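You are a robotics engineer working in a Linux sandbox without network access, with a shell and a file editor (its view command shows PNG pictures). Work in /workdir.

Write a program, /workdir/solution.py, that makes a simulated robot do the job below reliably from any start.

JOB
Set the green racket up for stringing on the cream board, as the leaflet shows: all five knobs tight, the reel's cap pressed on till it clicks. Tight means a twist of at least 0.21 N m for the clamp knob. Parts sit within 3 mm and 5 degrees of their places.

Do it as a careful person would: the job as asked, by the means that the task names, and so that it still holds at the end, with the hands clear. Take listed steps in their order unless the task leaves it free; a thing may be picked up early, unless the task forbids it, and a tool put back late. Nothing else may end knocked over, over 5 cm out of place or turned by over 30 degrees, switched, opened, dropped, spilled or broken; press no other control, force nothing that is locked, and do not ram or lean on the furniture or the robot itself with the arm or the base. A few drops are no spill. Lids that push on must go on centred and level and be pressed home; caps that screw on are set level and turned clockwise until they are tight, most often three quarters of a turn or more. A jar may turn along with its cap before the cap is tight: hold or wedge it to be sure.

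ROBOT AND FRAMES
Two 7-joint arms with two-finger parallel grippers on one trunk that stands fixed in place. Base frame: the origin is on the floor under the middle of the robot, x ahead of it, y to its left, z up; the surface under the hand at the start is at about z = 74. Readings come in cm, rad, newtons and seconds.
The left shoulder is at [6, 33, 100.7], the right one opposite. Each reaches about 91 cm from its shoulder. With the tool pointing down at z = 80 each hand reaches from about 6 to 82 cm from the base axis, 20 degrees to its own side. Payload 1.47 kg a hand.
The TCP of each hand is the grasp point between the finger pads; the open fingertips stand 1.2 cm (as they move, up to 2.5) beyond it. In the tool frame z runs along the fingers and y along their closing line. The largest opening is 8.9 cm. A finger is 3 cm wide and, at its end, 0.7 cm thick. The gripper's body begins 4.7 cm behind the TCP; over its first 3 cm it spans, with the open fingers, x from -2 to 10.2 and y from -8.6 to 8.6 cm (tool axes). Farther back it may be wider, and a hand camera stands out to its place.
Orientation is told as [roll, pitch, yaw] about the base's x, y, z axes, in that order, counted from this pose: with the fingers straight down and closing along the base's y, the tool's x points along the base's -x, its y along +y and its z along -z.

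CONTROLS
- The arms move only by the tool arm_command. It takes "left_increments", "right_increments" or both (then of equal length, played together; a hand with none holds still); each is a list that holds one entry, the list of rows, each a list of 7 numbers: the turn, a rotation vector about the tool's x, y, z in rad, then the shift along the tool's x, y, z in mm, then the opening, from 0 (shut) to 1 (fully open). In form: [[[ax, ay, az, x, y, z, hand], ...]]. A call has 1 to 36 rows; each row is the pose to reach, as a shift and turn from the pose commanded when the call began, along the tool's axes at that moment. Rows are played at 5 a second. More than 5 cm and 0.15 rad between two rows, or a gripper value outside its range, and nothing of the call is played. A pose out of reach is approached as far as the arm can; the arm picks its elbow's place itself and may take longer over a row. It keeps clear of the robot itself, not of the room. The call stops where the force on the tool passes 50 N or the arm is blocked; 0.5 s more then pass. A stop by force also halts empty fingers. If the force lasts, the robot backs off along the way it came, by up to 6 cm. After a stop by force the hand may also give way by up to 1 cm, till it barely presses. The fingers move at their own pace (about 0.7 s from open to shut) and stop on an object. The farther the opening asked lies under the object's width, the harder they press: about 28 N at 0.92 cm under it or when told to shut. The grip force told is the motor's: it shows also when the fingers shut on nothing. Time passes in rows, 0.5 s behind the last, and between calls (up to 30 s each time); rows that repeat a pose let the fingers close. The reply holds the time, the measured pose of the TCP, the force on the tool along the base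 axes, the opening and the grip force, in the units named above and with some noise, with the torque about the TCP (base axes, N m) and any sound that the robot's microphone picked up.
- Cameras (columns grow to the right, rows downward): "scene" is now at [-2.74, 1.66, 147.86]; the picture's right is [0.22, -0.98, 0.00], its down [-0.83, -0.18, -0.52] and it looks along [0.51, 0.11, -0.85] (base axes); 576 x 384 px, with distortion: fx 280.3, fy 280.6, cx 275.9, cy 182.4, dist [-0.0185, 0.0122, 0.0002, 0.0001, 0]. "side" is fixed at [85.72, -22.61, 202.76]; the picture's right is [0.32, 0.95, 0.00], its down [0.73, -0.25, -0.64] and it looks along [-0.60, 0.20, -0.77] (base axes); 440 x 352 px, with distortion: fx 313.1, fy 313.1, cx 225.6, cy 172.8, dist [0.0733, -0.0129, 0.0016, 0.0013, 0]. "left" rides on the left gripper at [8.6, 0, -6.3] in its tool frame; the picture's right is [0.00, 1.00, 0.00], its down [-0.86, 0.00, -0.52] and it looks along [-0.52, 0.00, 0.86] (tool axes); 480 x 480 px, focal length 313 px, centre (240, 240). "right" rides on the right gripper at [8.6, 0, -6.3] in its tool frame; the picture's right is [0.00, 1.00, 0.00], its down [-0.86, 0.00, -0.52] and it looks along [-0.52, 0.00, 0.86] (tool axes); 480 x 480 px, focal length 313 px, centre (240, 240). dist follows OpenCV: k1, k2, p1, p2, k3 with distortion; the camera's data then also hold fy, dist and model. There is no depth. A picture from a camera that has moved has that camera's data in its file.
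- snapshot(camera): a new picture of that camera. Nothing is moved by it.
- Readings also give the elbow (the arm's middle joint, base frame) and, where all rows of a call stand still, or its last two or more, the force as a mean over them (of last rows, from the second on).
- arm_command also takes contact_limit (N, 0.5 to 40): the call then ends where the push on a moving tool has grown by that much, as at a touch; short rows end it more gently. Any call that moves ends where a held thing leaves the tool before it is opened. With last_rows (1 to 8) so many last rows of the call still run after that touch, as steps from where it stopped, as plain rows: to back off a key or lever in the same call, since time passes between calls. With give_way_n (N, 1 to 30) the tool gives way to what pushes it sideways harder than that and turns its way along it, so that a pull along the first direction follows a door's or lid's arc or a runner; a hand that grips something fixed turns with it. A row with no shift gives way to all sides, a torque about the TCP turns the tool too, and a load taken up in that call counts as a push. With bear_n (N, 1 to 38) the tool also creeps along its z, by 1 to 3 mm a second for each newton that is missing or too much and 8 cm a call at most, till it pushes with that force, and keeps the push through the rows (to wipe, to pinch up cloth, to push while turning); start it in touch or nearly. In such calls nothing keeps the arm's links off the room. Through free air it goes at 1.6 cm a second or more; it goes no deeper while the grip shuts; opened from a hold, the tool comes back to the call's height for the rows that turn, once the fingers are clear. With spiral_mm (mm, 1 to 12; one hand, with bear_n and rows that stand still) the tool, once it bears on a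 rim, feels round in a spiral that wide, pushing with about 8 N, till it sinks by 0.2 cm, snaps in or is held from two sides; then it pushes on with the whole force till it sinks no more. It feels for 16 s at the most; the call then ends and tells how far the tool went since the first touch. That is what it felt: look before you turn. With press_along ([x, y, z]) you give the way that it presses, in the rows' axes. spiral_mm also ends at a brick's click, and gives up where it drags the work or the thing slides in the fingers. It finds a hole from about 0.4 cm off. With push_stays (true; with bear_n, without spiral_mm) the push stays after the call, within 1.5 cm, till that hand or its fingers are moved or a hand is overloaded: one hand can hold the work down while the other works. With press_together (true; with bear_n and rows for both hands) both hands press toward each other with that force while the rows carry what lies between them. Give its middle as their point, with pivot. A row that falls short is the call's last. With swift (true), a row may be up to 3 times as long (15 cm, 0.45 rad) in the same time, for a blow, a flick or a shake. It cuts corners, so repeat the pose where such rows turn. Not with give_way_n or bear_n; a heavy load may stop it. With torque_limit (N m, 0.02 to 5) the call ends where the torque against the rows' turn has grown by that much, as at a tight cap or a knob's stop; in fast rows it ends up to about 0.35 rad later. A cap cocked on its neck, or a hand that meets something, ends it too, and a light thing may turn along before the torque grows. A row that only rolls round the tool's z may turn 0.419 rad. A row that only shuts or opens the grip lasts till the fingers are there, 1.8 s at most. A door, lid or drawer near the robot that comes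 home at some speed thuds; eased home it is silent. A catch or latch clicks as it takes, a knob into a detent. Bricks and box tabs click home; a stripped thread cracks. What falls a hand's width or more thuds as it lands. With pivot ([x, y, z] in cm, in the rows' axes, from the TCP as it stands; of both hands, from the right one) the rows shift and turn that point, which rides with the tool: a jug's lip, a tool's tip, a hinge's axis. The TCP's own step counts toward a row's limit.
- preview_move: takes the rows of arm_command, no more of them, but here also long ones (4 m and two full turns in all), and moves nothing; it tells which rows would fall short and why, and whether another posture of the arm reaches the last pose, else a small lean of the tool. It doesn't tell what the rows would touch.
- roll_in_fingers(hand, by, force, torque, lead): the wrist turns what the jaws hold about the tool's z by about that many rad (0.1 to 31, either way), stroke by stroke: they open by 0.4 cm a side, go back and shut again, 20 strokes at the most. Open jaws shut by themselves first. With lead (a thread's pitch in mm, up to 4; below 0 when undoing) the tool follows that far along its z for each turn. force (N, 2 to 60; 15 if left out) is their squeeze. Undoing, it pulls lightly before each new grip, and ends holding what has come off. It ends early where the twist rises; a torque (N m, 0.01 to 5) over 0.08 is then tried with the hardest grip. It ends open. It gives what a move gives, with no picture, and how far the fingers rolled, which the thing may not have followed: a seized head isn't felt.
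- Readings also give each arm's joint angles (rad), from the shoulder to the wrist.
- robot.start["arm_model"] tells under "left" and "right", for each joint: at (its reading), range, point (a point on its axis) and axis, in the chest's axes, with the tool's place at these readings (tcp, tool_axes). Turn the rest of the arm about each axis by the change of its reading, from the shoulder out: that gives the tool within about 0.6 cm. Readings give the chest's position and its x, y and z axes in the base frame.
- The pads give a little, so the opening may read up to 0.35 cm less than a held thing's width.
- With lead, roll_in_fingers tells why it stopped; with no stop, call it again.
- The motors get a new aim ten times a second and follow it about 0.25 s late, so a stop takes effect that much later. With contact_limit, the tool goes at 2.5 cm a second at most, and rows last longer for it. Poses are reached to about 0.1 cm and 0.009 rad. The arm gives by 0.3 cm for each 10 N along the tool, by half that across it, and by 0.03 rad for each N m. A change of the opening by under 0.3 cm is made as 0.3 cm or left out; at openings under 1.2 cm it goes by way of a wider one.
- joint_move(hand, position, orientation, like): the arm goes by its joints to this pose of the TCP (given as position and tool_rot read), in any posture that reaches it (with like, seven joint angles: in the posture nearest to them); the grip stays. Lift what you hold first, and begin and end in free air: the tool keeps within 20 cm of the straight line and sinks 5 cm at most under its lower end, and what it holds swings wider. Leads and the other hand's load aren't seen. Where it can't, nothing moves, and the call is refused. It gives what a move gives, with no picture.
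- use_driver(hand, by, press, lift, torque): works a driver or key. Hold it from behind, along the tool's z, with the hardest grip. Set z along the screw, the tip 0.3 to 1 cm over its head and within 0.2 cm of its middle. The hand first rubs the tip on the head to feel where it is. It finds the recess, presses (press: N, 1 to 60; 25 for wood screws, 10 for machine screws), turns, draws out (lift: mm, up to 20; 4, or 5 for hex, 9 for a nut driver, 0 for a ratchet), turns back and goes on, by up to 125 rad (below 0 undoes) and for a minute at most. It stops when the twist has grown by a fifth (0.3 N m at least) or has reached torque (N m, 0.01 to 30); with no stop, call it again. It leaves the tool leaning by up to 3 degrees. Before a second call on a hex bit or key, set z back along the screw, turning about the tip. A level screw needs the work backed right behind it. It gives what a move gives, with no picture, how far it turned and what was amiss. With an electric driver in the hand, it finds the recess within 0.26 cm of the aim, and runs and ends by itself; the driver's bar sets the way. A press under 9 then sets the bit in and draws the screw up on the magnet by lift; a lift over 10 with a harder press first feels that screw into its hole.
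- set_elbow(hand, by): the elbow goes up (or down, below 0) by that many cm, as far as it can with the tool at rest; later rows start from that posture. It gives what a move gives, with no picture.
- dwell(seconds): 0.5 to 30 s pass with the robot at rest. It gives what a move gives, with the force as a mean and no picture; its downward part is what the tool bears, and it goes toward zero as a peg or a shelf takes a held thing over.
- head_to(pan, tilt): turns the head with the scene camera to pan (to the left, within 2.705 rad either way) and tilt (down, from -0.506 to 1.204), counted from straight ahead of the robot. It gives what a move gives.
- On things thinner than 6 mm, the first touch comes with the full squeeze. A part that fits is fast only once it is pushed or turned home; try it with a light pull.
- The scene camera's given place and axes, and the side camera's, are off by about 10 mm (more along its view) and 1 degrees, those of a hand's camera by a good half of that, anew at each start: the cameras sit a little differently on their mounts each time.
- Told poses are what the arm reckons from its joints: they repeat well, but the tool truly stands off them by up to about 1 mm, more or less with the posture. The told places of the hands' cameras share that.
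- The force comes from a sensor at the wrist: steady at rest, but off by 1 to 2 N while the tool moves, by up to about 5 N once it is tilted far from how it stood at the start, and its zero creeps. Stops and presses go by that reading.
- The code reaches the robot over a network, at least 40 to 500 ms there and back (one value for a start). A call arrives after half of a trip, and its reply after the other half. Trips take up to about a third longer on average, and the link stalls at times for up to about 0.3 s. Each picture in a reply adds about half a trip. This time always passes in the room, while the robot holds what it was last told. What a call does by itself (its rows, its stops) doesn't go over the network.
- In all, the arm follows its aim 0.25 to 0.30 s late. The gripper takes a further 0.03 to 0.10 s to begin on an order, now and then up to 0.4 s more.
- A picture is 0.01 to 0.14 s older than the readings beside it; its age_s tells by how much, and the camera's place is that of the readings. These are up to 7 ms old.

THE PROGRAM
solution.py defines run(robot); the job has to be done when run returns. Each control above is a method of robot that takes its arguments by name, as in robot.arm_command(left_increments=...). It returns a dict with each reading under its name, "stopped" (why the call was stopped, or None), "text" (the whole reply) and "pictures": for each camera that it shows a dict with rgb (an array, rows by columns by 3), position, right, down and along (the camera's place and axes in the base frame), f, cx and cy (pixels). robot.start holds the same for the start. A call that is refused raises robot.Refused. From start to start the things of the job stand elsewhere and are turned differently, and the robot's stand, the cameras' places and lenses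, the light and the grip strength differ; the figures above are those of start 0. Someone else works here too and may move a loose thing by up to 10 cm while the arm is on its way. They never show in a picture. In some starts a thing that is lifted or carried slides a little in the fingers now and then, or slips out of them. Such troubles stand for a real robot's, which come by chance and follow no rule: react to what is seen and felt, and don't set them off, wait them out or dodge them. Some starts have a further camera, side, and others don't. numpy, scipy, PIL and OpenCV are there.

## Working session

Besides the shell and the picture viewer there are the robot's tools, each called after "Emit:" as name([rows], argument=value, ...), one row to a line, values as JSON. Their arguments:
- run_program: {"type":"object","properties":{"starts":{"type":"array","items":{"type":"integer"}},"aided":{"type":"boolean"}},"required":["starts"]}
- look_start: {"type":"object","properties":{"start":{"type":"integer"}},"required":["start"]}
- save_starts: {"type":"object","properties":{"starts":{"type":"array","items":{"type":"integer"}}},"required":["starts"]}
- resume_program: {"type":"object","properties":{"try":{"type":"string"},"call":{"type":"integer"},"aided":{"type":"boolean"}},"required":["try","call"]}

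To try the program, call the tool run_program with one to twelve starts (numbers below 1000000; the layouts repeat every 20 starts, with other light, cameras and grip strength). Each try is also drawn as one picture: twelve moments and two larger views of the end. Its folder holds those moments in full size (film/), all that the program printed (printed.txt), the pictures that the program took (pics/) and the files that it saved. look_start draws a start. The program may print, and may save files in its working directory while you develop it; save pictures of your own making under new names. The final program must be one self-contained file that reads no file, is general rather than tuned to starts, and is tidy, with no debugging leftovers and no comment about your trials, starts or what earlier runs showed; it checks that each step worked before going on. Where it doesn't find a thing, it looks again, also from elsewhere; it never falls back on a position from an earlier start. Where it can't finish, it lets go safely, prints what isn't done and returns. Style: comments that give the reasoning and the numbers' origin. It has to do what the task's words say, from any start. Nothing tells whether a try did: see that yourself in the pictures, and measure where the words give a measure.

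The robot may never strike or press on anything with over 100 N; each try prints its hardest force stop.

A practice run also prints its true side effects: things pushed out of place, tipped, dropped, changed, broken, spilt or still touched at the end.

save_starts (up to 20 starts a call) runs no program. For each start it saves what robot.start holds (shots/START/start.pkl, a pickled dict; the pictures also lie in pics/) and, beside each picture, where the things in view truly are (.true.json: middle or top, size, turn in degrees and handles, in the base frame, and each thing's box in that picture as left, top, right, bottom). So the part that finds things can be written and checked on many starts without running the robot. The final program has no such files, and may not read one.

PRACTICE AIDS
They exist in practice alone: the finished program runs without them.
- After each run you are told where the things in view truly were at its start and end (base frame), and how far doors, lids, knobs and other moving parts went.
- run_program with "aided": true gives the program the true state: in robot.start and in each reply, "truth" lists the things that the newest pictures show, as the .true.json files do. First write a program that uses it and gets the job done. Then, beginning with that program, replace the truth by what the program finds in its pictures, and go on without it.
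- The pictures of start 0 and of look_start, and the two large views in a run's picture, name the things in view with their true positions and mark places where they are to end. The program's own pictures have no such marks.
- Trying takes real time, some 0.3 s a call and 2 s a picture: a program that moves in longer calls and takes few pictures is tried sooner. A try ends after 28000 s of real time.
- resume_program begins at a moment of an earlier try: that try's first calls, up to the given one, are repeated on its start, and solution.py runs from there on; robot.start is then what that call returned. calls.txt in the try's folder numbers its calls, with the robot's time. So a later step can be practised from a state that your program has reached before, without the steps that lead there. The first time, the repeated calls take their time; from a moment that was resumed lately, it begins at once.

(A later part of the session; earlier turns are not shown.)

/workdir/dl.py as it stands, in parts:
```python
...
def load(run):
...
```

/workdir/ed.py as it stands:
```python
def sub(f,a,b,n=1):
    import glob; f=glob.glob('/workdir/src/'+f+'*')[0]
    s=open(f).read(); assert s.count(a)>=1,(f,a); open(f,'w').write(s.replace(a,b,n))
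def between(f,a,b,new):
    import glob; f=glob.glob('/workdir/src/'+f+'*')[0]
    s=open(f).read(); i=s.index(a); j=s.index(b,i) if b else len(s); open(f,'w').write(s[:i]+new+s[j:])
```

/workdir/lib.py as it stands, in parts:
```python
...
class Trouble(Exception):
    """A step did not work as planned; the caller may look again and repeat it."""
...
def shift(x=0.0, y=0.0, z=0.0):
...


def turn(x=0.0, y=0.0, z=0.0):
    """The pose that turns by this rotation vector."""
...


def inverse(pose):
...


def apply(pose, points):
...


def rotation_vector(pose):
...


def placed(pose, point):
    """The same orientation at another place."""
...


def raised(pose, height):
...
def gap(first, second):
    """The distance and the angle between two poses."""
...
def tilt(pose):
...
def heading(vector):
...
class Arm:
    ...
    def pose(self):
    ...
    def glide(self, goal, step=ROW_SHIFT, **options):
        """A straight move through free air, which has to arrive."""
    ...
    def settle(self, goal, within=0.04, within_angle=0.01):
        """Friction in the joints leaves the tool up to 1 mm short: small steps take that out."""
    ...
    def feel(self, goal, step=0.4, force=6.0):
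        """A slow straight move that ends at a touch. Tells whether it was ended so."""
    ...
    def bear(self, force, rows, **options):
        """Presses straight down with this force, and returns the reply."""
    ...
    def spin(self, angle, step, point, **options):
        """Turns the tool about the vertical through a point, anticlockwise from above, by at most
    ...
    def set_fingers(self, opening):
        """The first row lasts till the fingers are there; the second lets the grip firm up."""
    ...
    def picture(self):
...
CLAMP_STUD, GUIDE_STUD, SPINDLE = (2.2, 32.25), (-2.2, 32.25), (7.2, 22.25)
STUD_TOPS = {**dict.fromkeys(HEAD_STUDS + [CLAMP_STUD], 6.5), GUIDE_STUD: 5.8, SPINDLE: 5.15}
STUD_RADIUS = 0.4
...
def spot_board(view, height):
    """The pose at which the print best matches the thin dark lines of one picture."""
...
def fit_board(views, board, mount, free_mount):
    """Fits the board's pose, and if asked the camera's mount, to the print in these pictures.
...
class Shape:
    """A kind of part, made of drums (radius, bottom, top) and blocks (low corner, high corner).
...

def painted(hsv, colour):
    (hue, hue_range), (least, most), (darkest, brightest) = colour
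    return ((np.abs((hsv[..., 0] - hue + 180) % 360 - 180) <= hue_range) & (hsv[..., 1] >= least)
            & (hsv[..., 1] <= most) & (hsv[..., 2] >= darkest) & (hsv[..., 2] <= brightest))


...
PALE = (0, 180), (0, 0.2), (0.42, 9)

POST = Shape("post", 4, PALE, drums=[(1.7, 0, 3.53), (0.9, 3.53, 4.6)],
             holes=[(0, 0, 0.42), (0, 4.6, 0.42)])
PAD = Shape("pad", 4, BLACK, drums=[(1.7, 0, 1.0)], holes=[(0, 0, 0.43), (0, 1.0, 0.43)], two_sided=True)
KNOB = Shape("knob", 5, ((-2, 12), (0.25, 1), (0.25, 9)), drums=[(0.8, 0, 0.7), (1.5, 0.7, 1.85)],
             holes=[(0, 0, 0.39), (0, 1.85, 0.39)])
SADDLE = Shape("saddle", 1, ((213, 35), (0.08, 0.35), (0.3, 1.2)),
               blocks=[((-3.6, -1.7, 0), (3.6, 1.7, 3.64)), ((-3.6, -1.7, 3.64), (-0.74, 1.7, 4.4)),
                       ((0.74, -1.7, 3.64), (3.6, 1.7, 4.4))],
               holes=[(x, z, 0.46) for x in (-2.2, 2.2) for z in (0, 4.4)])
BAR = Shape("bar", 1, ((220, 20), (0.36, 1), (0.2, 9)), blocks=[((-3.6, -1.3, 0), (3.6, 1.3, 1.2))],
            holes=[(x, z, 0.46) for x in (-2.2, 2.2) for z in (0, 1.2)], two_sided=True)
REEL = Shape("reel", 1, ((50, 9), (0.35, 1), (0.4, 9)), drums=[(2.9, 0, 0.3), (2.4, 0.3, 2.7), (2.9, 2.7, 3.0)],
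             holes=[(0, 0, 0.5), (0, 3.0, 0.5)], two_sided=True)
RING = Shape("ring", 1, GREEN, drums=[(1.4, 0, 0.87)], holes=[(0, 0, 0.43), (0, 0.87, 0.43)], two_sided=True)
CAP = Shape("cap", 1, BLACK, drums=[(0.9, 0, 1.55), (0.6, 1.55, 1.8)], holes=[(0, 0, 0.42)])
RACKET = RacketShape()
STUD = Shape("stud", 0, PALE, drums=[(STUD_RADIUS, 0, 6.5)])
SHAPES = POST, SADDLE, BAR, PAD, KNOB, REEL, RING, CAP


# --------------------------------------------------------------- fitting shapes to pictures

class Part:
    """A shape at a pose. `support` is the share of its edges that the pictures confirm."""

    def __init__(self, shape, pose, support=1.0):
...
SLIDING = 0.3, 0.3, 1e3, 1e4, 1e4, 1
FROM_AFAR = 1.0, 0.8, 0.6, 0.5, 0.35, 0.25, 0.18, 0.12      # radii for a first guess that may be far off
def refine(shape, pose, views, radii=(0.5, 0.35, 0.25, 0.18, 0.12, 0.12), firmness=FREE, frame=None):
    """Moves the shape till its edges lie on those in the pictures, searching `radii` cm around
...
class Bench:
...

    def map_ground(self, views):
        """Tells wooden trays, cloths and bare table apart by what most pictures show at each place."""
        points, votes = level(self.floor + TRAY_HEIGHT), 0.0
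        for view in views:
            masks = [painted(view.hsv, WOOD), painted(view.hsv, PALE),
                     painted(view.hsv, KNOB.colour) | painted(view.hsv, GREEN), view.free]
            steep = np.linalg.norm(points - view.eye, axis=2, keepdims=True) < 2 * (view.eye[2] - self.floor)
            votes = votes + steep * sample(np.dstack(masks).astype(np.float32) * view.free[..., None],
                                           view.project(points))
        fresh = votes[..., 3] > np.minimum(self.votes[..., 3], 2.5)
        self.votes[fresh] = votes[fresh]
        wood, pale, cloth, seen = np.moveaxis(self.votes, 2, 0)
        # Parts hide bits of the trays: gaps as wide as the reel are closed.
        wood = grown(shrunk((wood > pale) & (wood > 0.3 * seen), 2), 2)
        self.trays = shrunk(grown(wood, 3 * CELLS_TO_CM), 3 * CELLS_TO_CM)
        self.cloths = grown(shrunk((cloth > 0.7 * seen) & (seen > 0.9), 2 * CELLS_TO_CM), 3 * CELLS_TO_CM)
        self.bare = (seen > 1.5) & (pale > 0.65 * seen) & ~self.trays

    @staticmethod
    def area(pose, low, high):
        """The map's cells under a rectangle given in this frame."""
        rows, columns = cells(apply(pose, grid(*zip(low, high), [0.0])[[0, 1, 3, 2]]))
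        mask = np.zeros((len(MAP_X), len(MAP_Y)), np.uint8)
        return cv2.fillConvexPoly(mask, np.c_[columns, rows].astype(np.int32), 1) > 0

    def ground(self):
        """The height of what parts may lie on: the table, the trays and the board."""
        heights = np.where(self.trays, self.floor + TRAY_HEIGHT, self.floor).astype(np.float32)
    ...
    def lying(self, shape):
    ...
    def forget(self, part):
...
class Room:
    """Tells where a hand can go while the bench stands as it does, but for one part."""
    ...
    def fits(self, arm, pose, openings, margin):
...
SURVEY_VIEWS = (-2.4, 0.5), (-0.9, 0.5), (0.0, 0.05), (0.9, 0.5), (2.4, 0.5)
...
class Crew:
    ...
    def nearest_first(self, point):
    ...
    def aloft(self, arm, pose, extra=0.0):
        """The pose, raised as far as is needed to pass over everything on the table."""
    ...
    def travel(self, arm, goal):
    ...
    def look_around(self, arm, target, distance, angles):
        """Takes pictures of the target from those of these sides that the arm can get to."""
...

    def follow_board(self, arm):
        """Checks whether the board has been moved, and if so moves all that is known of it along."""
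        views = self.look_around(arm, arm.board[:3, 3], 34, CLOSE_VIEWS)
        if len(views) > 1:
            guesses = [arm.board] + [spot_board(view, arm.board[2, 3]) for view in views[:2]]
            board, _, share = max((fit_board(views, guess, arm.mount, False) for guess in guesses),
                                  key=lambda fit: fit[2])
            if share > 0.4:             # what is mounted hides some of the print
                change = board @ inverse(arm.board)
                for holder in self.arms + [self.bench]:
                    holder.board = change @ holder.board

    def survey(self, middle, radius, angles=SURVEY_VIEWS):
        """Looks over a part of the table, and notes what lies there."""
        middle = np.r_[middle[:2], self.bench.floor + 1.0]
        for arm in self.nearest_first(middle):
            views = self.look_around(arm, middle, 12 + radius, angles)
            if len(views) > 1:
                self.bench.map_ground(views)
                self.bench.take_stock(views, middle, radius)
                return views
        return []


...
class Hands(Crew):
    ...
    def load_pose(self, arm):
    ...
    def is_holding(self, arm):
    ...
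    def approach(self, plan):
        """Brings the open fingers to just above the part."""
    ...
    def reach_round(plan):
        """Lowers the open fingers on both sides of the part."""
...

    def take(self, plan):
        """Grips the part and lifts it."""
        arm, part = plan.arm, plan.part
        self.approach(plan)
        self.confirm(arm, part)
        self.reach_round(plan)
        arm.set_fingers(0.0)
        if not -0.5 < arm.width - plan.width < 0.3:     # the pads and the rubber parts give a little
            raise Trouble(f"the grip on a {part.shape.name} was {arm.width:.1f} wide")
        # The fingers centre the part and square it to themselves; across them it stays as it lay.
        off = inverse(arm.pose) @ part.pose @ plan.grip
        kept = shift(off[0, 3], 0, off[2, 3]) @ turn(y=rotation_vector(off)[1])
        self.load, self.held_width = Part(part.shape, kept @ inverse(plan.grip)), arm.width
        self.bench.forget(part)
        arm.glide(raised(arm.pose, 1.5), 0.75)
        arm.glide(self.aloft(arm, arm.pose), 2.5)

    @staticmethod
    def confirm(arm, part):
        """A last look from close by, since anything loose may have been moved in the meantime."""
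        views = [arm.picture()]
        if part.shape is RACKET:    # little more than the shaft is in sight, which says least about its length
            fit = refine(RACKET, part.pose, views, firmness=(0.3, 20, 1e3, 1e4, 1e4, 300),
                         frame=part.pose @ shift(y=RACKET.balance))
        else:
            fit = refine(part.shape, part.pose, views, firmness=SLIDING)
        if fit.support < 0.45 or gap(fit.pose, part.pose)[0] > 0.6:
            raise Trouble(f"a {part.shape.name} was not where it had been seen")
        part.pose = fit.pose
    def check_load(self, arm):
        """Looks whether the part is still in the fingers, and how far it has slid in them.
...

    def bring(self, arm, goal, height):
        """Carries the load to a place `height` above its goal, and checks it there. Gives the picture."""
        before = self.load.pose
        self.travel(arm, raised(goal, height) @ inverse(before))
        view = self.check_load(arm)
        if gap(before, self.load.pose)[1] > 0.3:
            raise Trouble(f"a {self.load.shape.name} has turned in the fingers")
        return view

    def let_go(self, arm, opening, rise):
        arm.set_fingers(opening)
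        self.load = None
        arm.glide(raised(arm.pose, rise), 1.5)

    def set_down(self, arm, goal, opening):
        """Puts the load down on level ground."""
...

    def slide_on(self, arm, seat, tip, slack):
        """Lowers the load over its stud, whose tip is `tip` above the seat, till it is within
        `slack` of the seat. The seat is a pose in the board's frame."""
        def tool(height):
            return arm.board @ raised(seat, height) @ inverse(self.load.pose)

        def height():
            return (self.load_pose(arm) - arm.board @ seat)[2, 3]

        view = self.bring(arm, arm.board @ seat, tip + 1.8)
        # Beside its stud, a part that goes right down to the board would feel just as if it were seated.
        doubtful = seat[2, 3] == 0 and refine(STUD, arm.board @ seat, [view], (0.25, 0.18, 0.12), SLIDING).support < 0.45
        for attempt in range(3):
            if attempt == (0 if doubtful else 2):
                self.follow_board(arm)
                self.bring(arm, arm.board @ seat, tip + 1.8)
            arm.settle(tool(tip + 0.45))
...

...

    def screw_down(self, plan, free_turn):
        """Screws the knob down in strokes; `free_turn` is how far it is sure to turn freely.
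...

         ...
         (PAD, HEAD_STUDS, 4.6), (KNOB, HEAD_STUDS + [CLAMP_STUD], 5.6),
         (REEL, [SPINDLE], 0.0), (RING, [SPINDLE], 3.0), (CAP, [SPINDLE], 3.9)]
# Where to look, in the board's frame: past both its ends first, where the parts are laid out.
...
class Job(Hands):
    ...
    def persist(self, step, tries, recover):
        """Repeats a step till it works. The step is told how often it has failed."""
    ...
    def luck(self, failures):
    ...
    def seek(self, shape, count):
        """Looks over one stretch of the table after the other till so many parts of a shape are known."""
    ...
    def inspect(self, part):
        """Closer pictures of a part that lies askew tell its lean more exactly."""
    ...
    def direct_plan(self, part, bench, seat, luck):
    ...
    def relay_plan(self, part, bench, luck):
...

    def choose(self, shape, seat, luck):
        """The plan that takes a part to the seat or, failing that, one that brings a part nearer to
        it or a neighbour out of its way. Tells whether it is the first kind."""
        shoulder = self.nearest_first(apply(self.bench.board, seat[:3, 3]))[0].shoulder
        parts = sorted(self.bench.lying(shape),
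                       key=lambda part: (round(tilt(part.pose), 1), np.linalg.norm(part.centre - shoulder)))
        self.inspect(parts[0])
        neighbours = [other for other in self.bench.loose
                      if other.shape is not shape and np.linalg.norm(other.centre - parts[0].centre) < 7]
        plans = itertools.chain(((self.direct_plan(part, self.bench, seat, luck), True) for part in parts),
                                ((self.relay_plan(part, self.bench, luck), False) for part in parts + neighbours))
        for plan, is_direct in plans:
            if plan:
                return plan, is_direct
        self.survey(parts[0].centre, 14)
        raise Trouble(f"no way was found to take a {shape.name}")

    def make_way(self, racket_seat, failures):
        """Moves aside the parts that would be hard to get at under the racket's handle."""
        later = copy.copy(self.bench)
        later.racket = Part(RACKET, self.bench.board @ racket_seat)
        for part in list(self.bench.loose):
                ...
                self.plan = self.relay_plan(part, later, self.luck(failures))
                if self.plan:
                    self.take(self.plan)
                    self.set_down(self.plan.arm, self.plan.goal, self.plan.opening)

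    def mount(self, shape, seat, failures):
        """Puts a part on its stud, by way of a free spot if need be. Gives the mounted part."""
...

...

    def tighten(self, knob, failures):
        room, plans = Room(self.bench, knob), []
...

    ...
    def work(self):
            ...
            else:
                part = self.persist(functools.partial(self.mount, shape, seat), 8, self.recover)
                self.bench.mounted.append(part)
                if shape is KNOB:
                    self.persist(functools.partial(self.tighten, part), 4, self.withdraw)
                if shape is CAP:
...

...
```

```bash
cd /workdir; cat > e1.py <<'EOF'
from ed import *
sub('40','drums=[(1.7, 0, 3.53), (0.9, 3.53, 4.6)]','drums=[(1.65, 0, 3.53), (0.85, 3.53, 4.6)]')
sub('40','drums=[(1.7, 0, 1.0)]','drums=[(1.6, 0, 1.0)]')
sub('40','drums=[(1.4, 0, 0.87)]','drums=[(1.355, 0, 0.87)]')
sub('40','STUD = Shape("stud", 0, PALE, drums=[(STUD_RADIUS, 0, 6.5)])\n','')
sub('40','''SHAPES = POST, SADDLE, BAR, PAD, KNOB, REEL, RING, CAP
''','''SHAPES = POST, SADDLE, BAR, PAD, KNOB, REEL, RING, CAP


@functools.lru_cache(maxsize=None)
def stud_shape(length):
    """So much of a stud from its chamfered tip down."""
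    return Shape("stud", 0, PALE, drums=[(STUD_RADIUS, 0, length - 0.1), (STUD_RADIUS - 0.1, length - 0.1, length)])
''')
sub('40','''def painted(hsv''','''class Group:
    """Several parts that are fitted as one."""
    middle = np.zeros(3)

    def __init__(self, parts):
        self.parts = parts

    def edges(self, pose, eye):
        return tuple(map(np.concatenate, zip(*(part.shape.edges(pose @ part.pose, eye) for part in self.parts))))


def painted(hsv''')
sub('50','''    def map_ground(self''','''    def landmarks(self, studs):
        """What lies uppermost on these studs, with as much of them as shows, in the board's frame."""
        parts = []
        for stud in studs:
            stack = [part for part in self.mounted if np.hypot(*(part.pose[:2, 3] - stud)) < 3][-1:]
            top = stack[0].pose[2, 3] + stack[0].shape.height if stack else 0.0
            parts += [part for part in stack if part not in parts]
            if STUD_TOPS[stud] - top > 0.5:
                parts.append(Part(stud_shape(round(STUD_TOPS[stud] - top, 2)), shift(*stud, top)))
        return Group(parts)

    def map_ground(self''')
between('70','    def follow_board','    def survey','''    def move_board(self, change):
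        for holder in self.arms + [self.bench]:
            holder.board = change @ holder.board

    def follow_board(self, arm):
        """Looks for the board anew. The racket's shaft is easily mistaken for the printed one under
        it, so the print only gives first guesses, and what stands on the studs decides."""
        views = self.look_around(arm, apply(arm.board, (0, 11, 0)), 36, SURVEY_VIEWS)
        if len(views) > 1:
            guesses = [arm.board] + [fit_board(views, spot_board(view, arm.board[2, 3]), arm.mount, False)[0]
                                     for view in views[::2]]
            fit = max((refine(self.bench.landmarks(STUD_TOPS), guess, views, FROM_AFAR, SLIDING) for guess in guesses),
                      key=lambda fit: fit.support)
            if fit.support > 0.35:
                self.move_board(placed(turn(z=heading(fit.pose[:3, 0])), (*fit.pose[:2, 3], arm.board[2, 3]))
                                @ inverse(arm.board))

''')
between('80','    def take(self','    @staticmethod\n    def confirm','''    def take(self, plan):
        """Grips the part and lifts it. Tells whether it came: a knob on its thread does not."""
        arm, part = plan.arm, plan.part
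        self.approach(plan)
        self.confirm(arm, part)
        self.reach_round(plan)
        arm.set_fingers(0.0)
        if not -0.65 < arm.width - plan.width < 0.35:   # the fingers' pads give, most at their very tips
            raise Trouble(f"the grip on a {part.shape.name} was {arm.width:.1f} wide")
        # The fingers centre the part and square it to themselves; across them it stays as it lay.
        off = inverse(arm.pose) @ part.pose @ plan.grip
        kept = shift(off[0, 3], 0, off[2, 3]) @ turn(y=rotation_vector(off)[1])
        self.load, self.held_width = Part(part.shape, kept @ inverse(plan.grip)), arm.width
        self.bench.forget(part)
        if not self.lift(arm, 1.5):
            self.let_go(arm, plan.opening, 4.0)
            return False
        arm.glide(self.aloft(arm, arm.pose), 2.5)
        return True

    def lift(self, arm, height):
        """Raises the load, unless it is fast: 11 N on a stud would lift the board."""
        start = arm.pose
        if arm.feel(raised(start, height), 0.3, 6.0) and not self.is_holding(arm):
            raise Trouble(f"a {self.load.shape.name} slipped out of the fingers")
        return arm.pose[2, 3] > start[2, 3] + height - 0.3

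''')
between('80','    def bring(self','    def let_go','''    def bring(self, arm, goal, height):
        """Carries the load to a place `height` above its goal, and checks it there. Gives the picture."""
        before = self.load.pose
        self.travel(arm, raised(goal, height) @ inverse(before))
        view = self.check_load(arm)
        distance, angle = gap(before, self.load.pose)
        if angle > 0.3 or (distance + angle > 0 and not self.has_room(arm, goal)):
            raise Trouble(f"a {self.load.shape.name} has shifted too far in the fingers")
        return view

    def has_room(self, arm, goal):
        """Whether the hand can put the load there as it now holds it."""
        return Room(self.bench).fits(arm, raised(goal, 0.25) @ inverse(self.load.pose), (arm.width + 0.5,), 0.0)

''')
between('80','    def slide_on','    def screw_down','''    def line_up(self, arm, seat, tip):
        """Brings the load to just above the stud of this seat, whose tip is `tip` above it.
        The seat is a pose in the board's frame. Gives the tool's pose."""
        studs = [stud for stud in STUD_TOPS if np.hypot(*(seat[:2, 3] - stud)) < 3]
        for is_retry in False, True:
            if is_retry:
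                self.follow_board(arm)
            # From 4 above it the camera sees past the load to the stud.
            view = self.bring(arm, arm.board @ seat, tip + 4.0)
            fit = refine(self.bench.landmarks(studs), arm.board, [view], firmness=(2, 2, 1e3, 1e4, 1e4, 1e4),
                         frame=shift(*apply(arm.board, seat[:3, 3])))
            off = (fit.pose - arm.board)[:2, 3]
            if fit.support > 0.4 and np.hypot(*off) < 0.35:
                self.move_board(shift(*off))
                break
        above = arm.board @ raised(seat, tip + 0.5) @ inverse(self.load.pose)
        arm.glide(raised(above, 3.0))
        if arm.feel(above, 0.5):
            raise Trouble(f"something was in the way above the stud for a {self.load.shape.name}")
        arm.settle(above)
        return above

    def slide_on(self, arm, seat, tip):
        """Lowers the load over its stud, down to its seat."""
        def height():
            return (self.load_pose(arm) - arm.board @ seat)[2, 3]

        arm.feel(raised(self.line_up(arm, seat, tip), -tip - 1.1), 0.25)
        # The bores are only 0.3 to 0.6 mm wider than the studs, and often catch on the tip or on
        # the way down. A wide search with the part already on its stud would drag the board along.
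        for search_mm in 3.0, 6.0, 8.0, None:
            if not self.is_holding(arm):
                raise Trouble(f"a {self.load.shape.name} slipped out of the fingers")
            if height() < 0.3:          # less, if the push has slid it up the fingers
                return
            if search_mm:
                arm.bear(8.0, 3, spiral_mm=search_mm if height() > tip - 0.6 else 1.5)
        raise Trouble(f"a {self.load.shape.name} did not go over its stud")

    def start_thread(self, arm, seat, tip, sweep):
        """Sets the knob on its stud, and turns it till a light pull no longer lifts it."""
        above = self.line_up(arm, seat, tip)
        for search_mm in None, 3.0, 6.0:
            arm.settle(above)
            arm.feel(raised(above, -1.4), 0.25)     # the threads meet 0.25 under the tip
            if search_mm:
                arm.bear(8.0, 3, spiral_mm=search_mm)
            arm.spin(-min(sweep, 2.6), 0.13, self.load_pose(arm)[:3, 3], bear_n=4.0)
            if not self.is_holding(arm):
                raise Trouble("a knob slipped out of the fingers")
            if not self.lift(arm, 1.0):
                return
        raise Trouble("a knob did not catch its thread")

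''')
between('90','    def choose(self','    def make_way','''    def choose(self, shape, seat, luck):
        """The plan that takes a part to the seat or, failing that, one that brings a part nearer to
        it or a neighbour out of its way. Tells whether it is the first kind."""
        place = apply(self.bench.board, seat[:3, 3])
        shoulder = self.nearest_first(place)[0].shoulder
        parts = sorted(self.bench.lying(shape),
                       key=lambda part: (round(tilt(part.pose), 1), np.linalg.norm(part.centre - shoulder)))
        # One that has been dropped at the stud is in the way of all the others.
        parts = [part for part in parts if np.hypot(*(part.centre - place)[:2]) < 2.5] or parts
        self.inspect(parts[0])
        neighbours = [other for other in self.bench.loose
                      if other.shape is not shape and np.linalg.norm(other.centre - parts[0].centre) < 7]
        plans = itertools.chain(((self.direct_plan(part, self.bench, seat, luck), True) for part in parts),
                                ((self.relay_plan(part, self.bench, luck), False) for part in parts + neighbours))
        for plan, is_direct in plans:
            if plan:
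                return plan, is_direct
        self.survey(parts[0].centre, 14)
        raise Trouble(f"no way was found to take a {shape.name}")

''')
sub('90','''                if self.plan:
                    self.take(self.plan)
                    self.set_down''','''                if self.plan and self.take(self.plan):
                    self.set_down''')
between('90','    def mount(self','    def tighten','''    def is_on_stud(self, part, seat, slack):
        off = (inverse(self.bench.board) @ part.pose - seat)[:3, 3]
        return np.hypot(*off[:2]) < 0.4 and abs(off[2]) < slack and tilt(part.pose) < 0.15

    def mount(self, shape, seat, failures):
        """Puts a part on its stud, by way of a free spot if need be. After a mishap one may be
        found there already; whether a knob is on its thread, only a pull can tell."""
        for _ in range(4):
            self.seek(shape, 1)
            for part in self.bench.lying(shape):
                if shape is not KNOB and self.is_on_stud(part, seat, 0.3):
                    return self.bench.forget(part)
            self.plan, is_direct = self.choose(shape, seat, self.luck(failures))
            if not self.take(self.plan):
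                if shape is KNOB and self.is_on_stud(self.plan.part, seat, 1.3):
                    return None
                raise Trouble(f"a {self.plan.part.shape.name} was stuck")
            if is_direct:
                return self.fit_on(self.plan, seat)
            self.set_down(self.plan.arm, self.plan.goal, self.plan.opening)
        raise Trouble(f"a {shape.name} could not be brought to its stud")

    def fit_on(self, plan, seat):
        """Takes the load from above the table to its seat, and leaves it there."""
        arm, shape = plan.arm, plan.part.shape
        seat = placed(inverse(self.bench.board) @ plan.goal, seat[:3, 3])
        tip = STUD_TOPS.get(tuple(seat[:2, 3]), STUD_TOPS[CLAMP_STUD]) - seat[2, 3]
        if shape is KNOB:
            self.start_thread(arm, seat, tip, plan.sweep)
            self.let_go(arm, plan.opening, 3.5)
            return
        self.slide_on(arm, seat, tip)
        self.let_go(arm, plan.opening, max(tip, shape.height) + 1.5)
        fit = refine(shape, arm.board @ seat, [arm.picture()], firmness=(30, 30, 0.3, 1e4, 1e4, 1e4))
        if fit.support < 0.35 or gap(fit.pose, arm.board @ seat)[0] > 0.4:
            raise Trouble(f"a {shape.name} was not seen on its seat")

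''')
sub('90','''                part = self.persist(functools.partial(self.mount, shape, seat), 8, self.recover)
                self.bench.mounted.append(part)
''','''                self.persist(functools.partial(self.mount, shape, seat), 8, self.recover)
                part = Part(shape, seat)
                self.bench.mounted.append(part)
''')
sub('90','''        self.take(self.plan)
        self.lay_racket''','''        if not self.take(self.plan):
            raise Trouble("the racket was stuck")
        self.lay_racket''')
sub('90','(CAP, [SPINDLE], 3.9)','(CAP, [SPINDLE], 4.05)')
EOF
python3 e1.py; grep -n "CAP\b" src/8* src/9*; for s in 2 4 7 8; do awk '/== cap/{f=1} f' runs/017_start$s/log.txt | grep -E "feel|bear|fit_on" | sed -E 's/ +/ /g' | cut -c1-90; done
```

```text
src/90_job.py:9:         (REEL, [SPINDLE], 0.0), (RING, [SPINDLE], 3.0), (CAP, [SPINDLE], 4.05)]
src/90_job.py:186:            top = apply(arm.board @ cap.pose, (0, 0, CAP.height))
src/90_job.py:308:                if shape is CAP:
2352/108 feel True short 1.74 [ 7.2 22.26 5.14] F[-0.8 -0.4 0.6] T[ 0.03 -0.1 0.01] w1.76/
2362/108 STOP arm_command stopped in row 3 (left hand): it sank and bears again, or is hel
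2362/108 bear 8.0 {'spiral_mm': 4.0} [ 6.66 22.47 4.04] F[-0.9 -0.1 1.1] T[-0.01 -0.12 0.0
2366/108 fit_on v 134 sup0.80 d(tool) [ 0.1 -0. -0.15] rot [-0. 0. 0.]
2382/108 feel True short 0.88 [ 6.65 22.44 8.44] F[-0.6 0. 0.6] T[-0.01 -0.05 0.01] w0.0/2
2385/108 bear 10 {} [ 6.67 22.43 8.42] F[-5.5 0.3 10.1] T[0.02 0.07 0. ] w0.0/22.4 []
2388/108 bear 16 {} [ 6.69 22.43 8.4 ] F[-8.9 1. 17.4] T[-0.01 0.2 0. ] w0.0/22.1 []
2390/108 bear 22 {} [ 6.7 22.43 8.3 ] F[-9.9 -0.1 22. ] T[0.01 0.21 0.01] w0.0/22.3 snap [
1647/107 feel True short 1.72 [ 7.31 22.26 5.12] F[ 1.7 -1.1 0.1] T[0. 0.04 0.02] w1.75/27
1650/107 STOP arm_command stopped in row 3 (left hand): it sank and bears again, or is hel
1650/107 bear 8.0 {'spiral_mm': 4.0} [ 7.45 22.23 4.11] F[ 0.4 -0.2 1.6] T[-0.01 0.13 0.02
1654/107 fit_on v 105 sup0.73 d(tool) [-0.06 0.01 0.08] rot [-0. 0. 0.]
1664/107 feel True short 0.9 [ 7.46 22.2 8.46] F[ 0.5 -0.2 0.7] T[0.02 0.07 0.02] w0.0/21.
1666/107 bear 10 {} [ 7.51 22.21 8.43] F[-4.5 -0.6 11.7] T[0.04 0.24 0.02] w0.0/22.1 []
1669/107 bear 16 {} [ 7.52 22.2 8.4 ] F[-6.6 -0.6 15.9] T[0.01 0.28 0.02] w0.0/21.9 []
1671/107 bear 22 {} [ 7.52 22.22 8.39] F[-7.2 -1.3 20.1] T[-0.01 0.32 0.02] w0.0/22.0 []
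1673/107 bear 30 {} [ 7.53 22.22 8.3 ] F[-12. 0.5 29.2] T[0.05 0.43 0. ] w0.0/21.9 snap []
1842/120 feel True short 1.82 [ 7.22 22.22 5.22] F[ 0.1 -0.2 1. ] T[ 0.02 0.05 -0.02] w1.8
1849/120 STOP arm_command stopped in row 3 (left hand): it sank and bears again, or is hel
1849/120 bear 8.0 {'spiral_mm': 4.0} [ 6.79 22.2 4.59] F[ 1. -0.1 0.3] T[ 0.05 0.1 -0.01] 
1856/120 feel True short 1.79 [ 7.22 22.2 5.19] F[ 0.6 -0.7 0.8] T[ 0.07 0.12 -0.01] w1.78
1864/120 STOP arm_command stopped in row 3 (left hand): it sank and bears again, or is hel
1864/120 bear 8.0 {'spiral_mm': 4.0} [ 6.78 22.12 4.03] F[ 0.5 -0.5 3.1] T[0.07 0.14 0. ] 
1868/120 fit_on v 122 sup0.77 d(tool) [ 0.02 0.01 -0.06] rot [ 0. 0. -0.]
1876/120 feel True short 0.91 [ 6.79 22.1 8.47] F[ 0.4 -0.2 0.7] T[ 0.03 0.09 -0.03] w0.0/
1878/120 bear 10 {} [ 6.83 22.08 8.43] F[-2.7 -0.5 10.3] T[ 0.03 0.18 -0.02] w0.0/22.2 []
1880/120 bear 16 {} [ 6.84 22.09 8.35] F[-5.8 -1. 17.3] T[ 0.01 0.31 -0.03] w0.0/21.6 snap
1832/109 feel True short 1.68 [ 7.21 22.2 5.08] F[-0.2 1.1 -0.9] T[-0.15 -0.03 -0.01] w1.7
1836/109 STOP arm_command stopped in row 3 (left hand): it sank and bears again, or is hel
1836/109 bear 8.0 {'spiral_mm': 4.0} [ 7.04 22.27 4.06] F[-0.3 1.1 0.8] T[-0.16 -0.01 0. ]
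1839/109 fit_on v 104 sup0.76 d(tool) [-0.07 0.02 0. ] rot [-0. 0. -0.]
1852/109 feel True short 0.88 [ 7.07 22.33 8.44] F[ 0. 1.1 -0.3] T[-0.15 0.01 0. ] w0.0/14
1854/109 bear 10 {} [ 7.11 22.34 8.41] F[-3.6 0.8 9.5] T[-0.15 0.06 0. ] w0.0/14.2 []
1857/109 bear 16 {} [ 7.12 22.34 8.39] F[-6.8 0.6 17.2] T[-0.2 0.23 0. ] w0.0/13.7 []
1859/109 bear 22 {} [ 7.13 22.33 8.3 ] F[-9.2 0.6 21.2] T[-0.2 0.27 -0.01] w0.0/13.9 snap 
```

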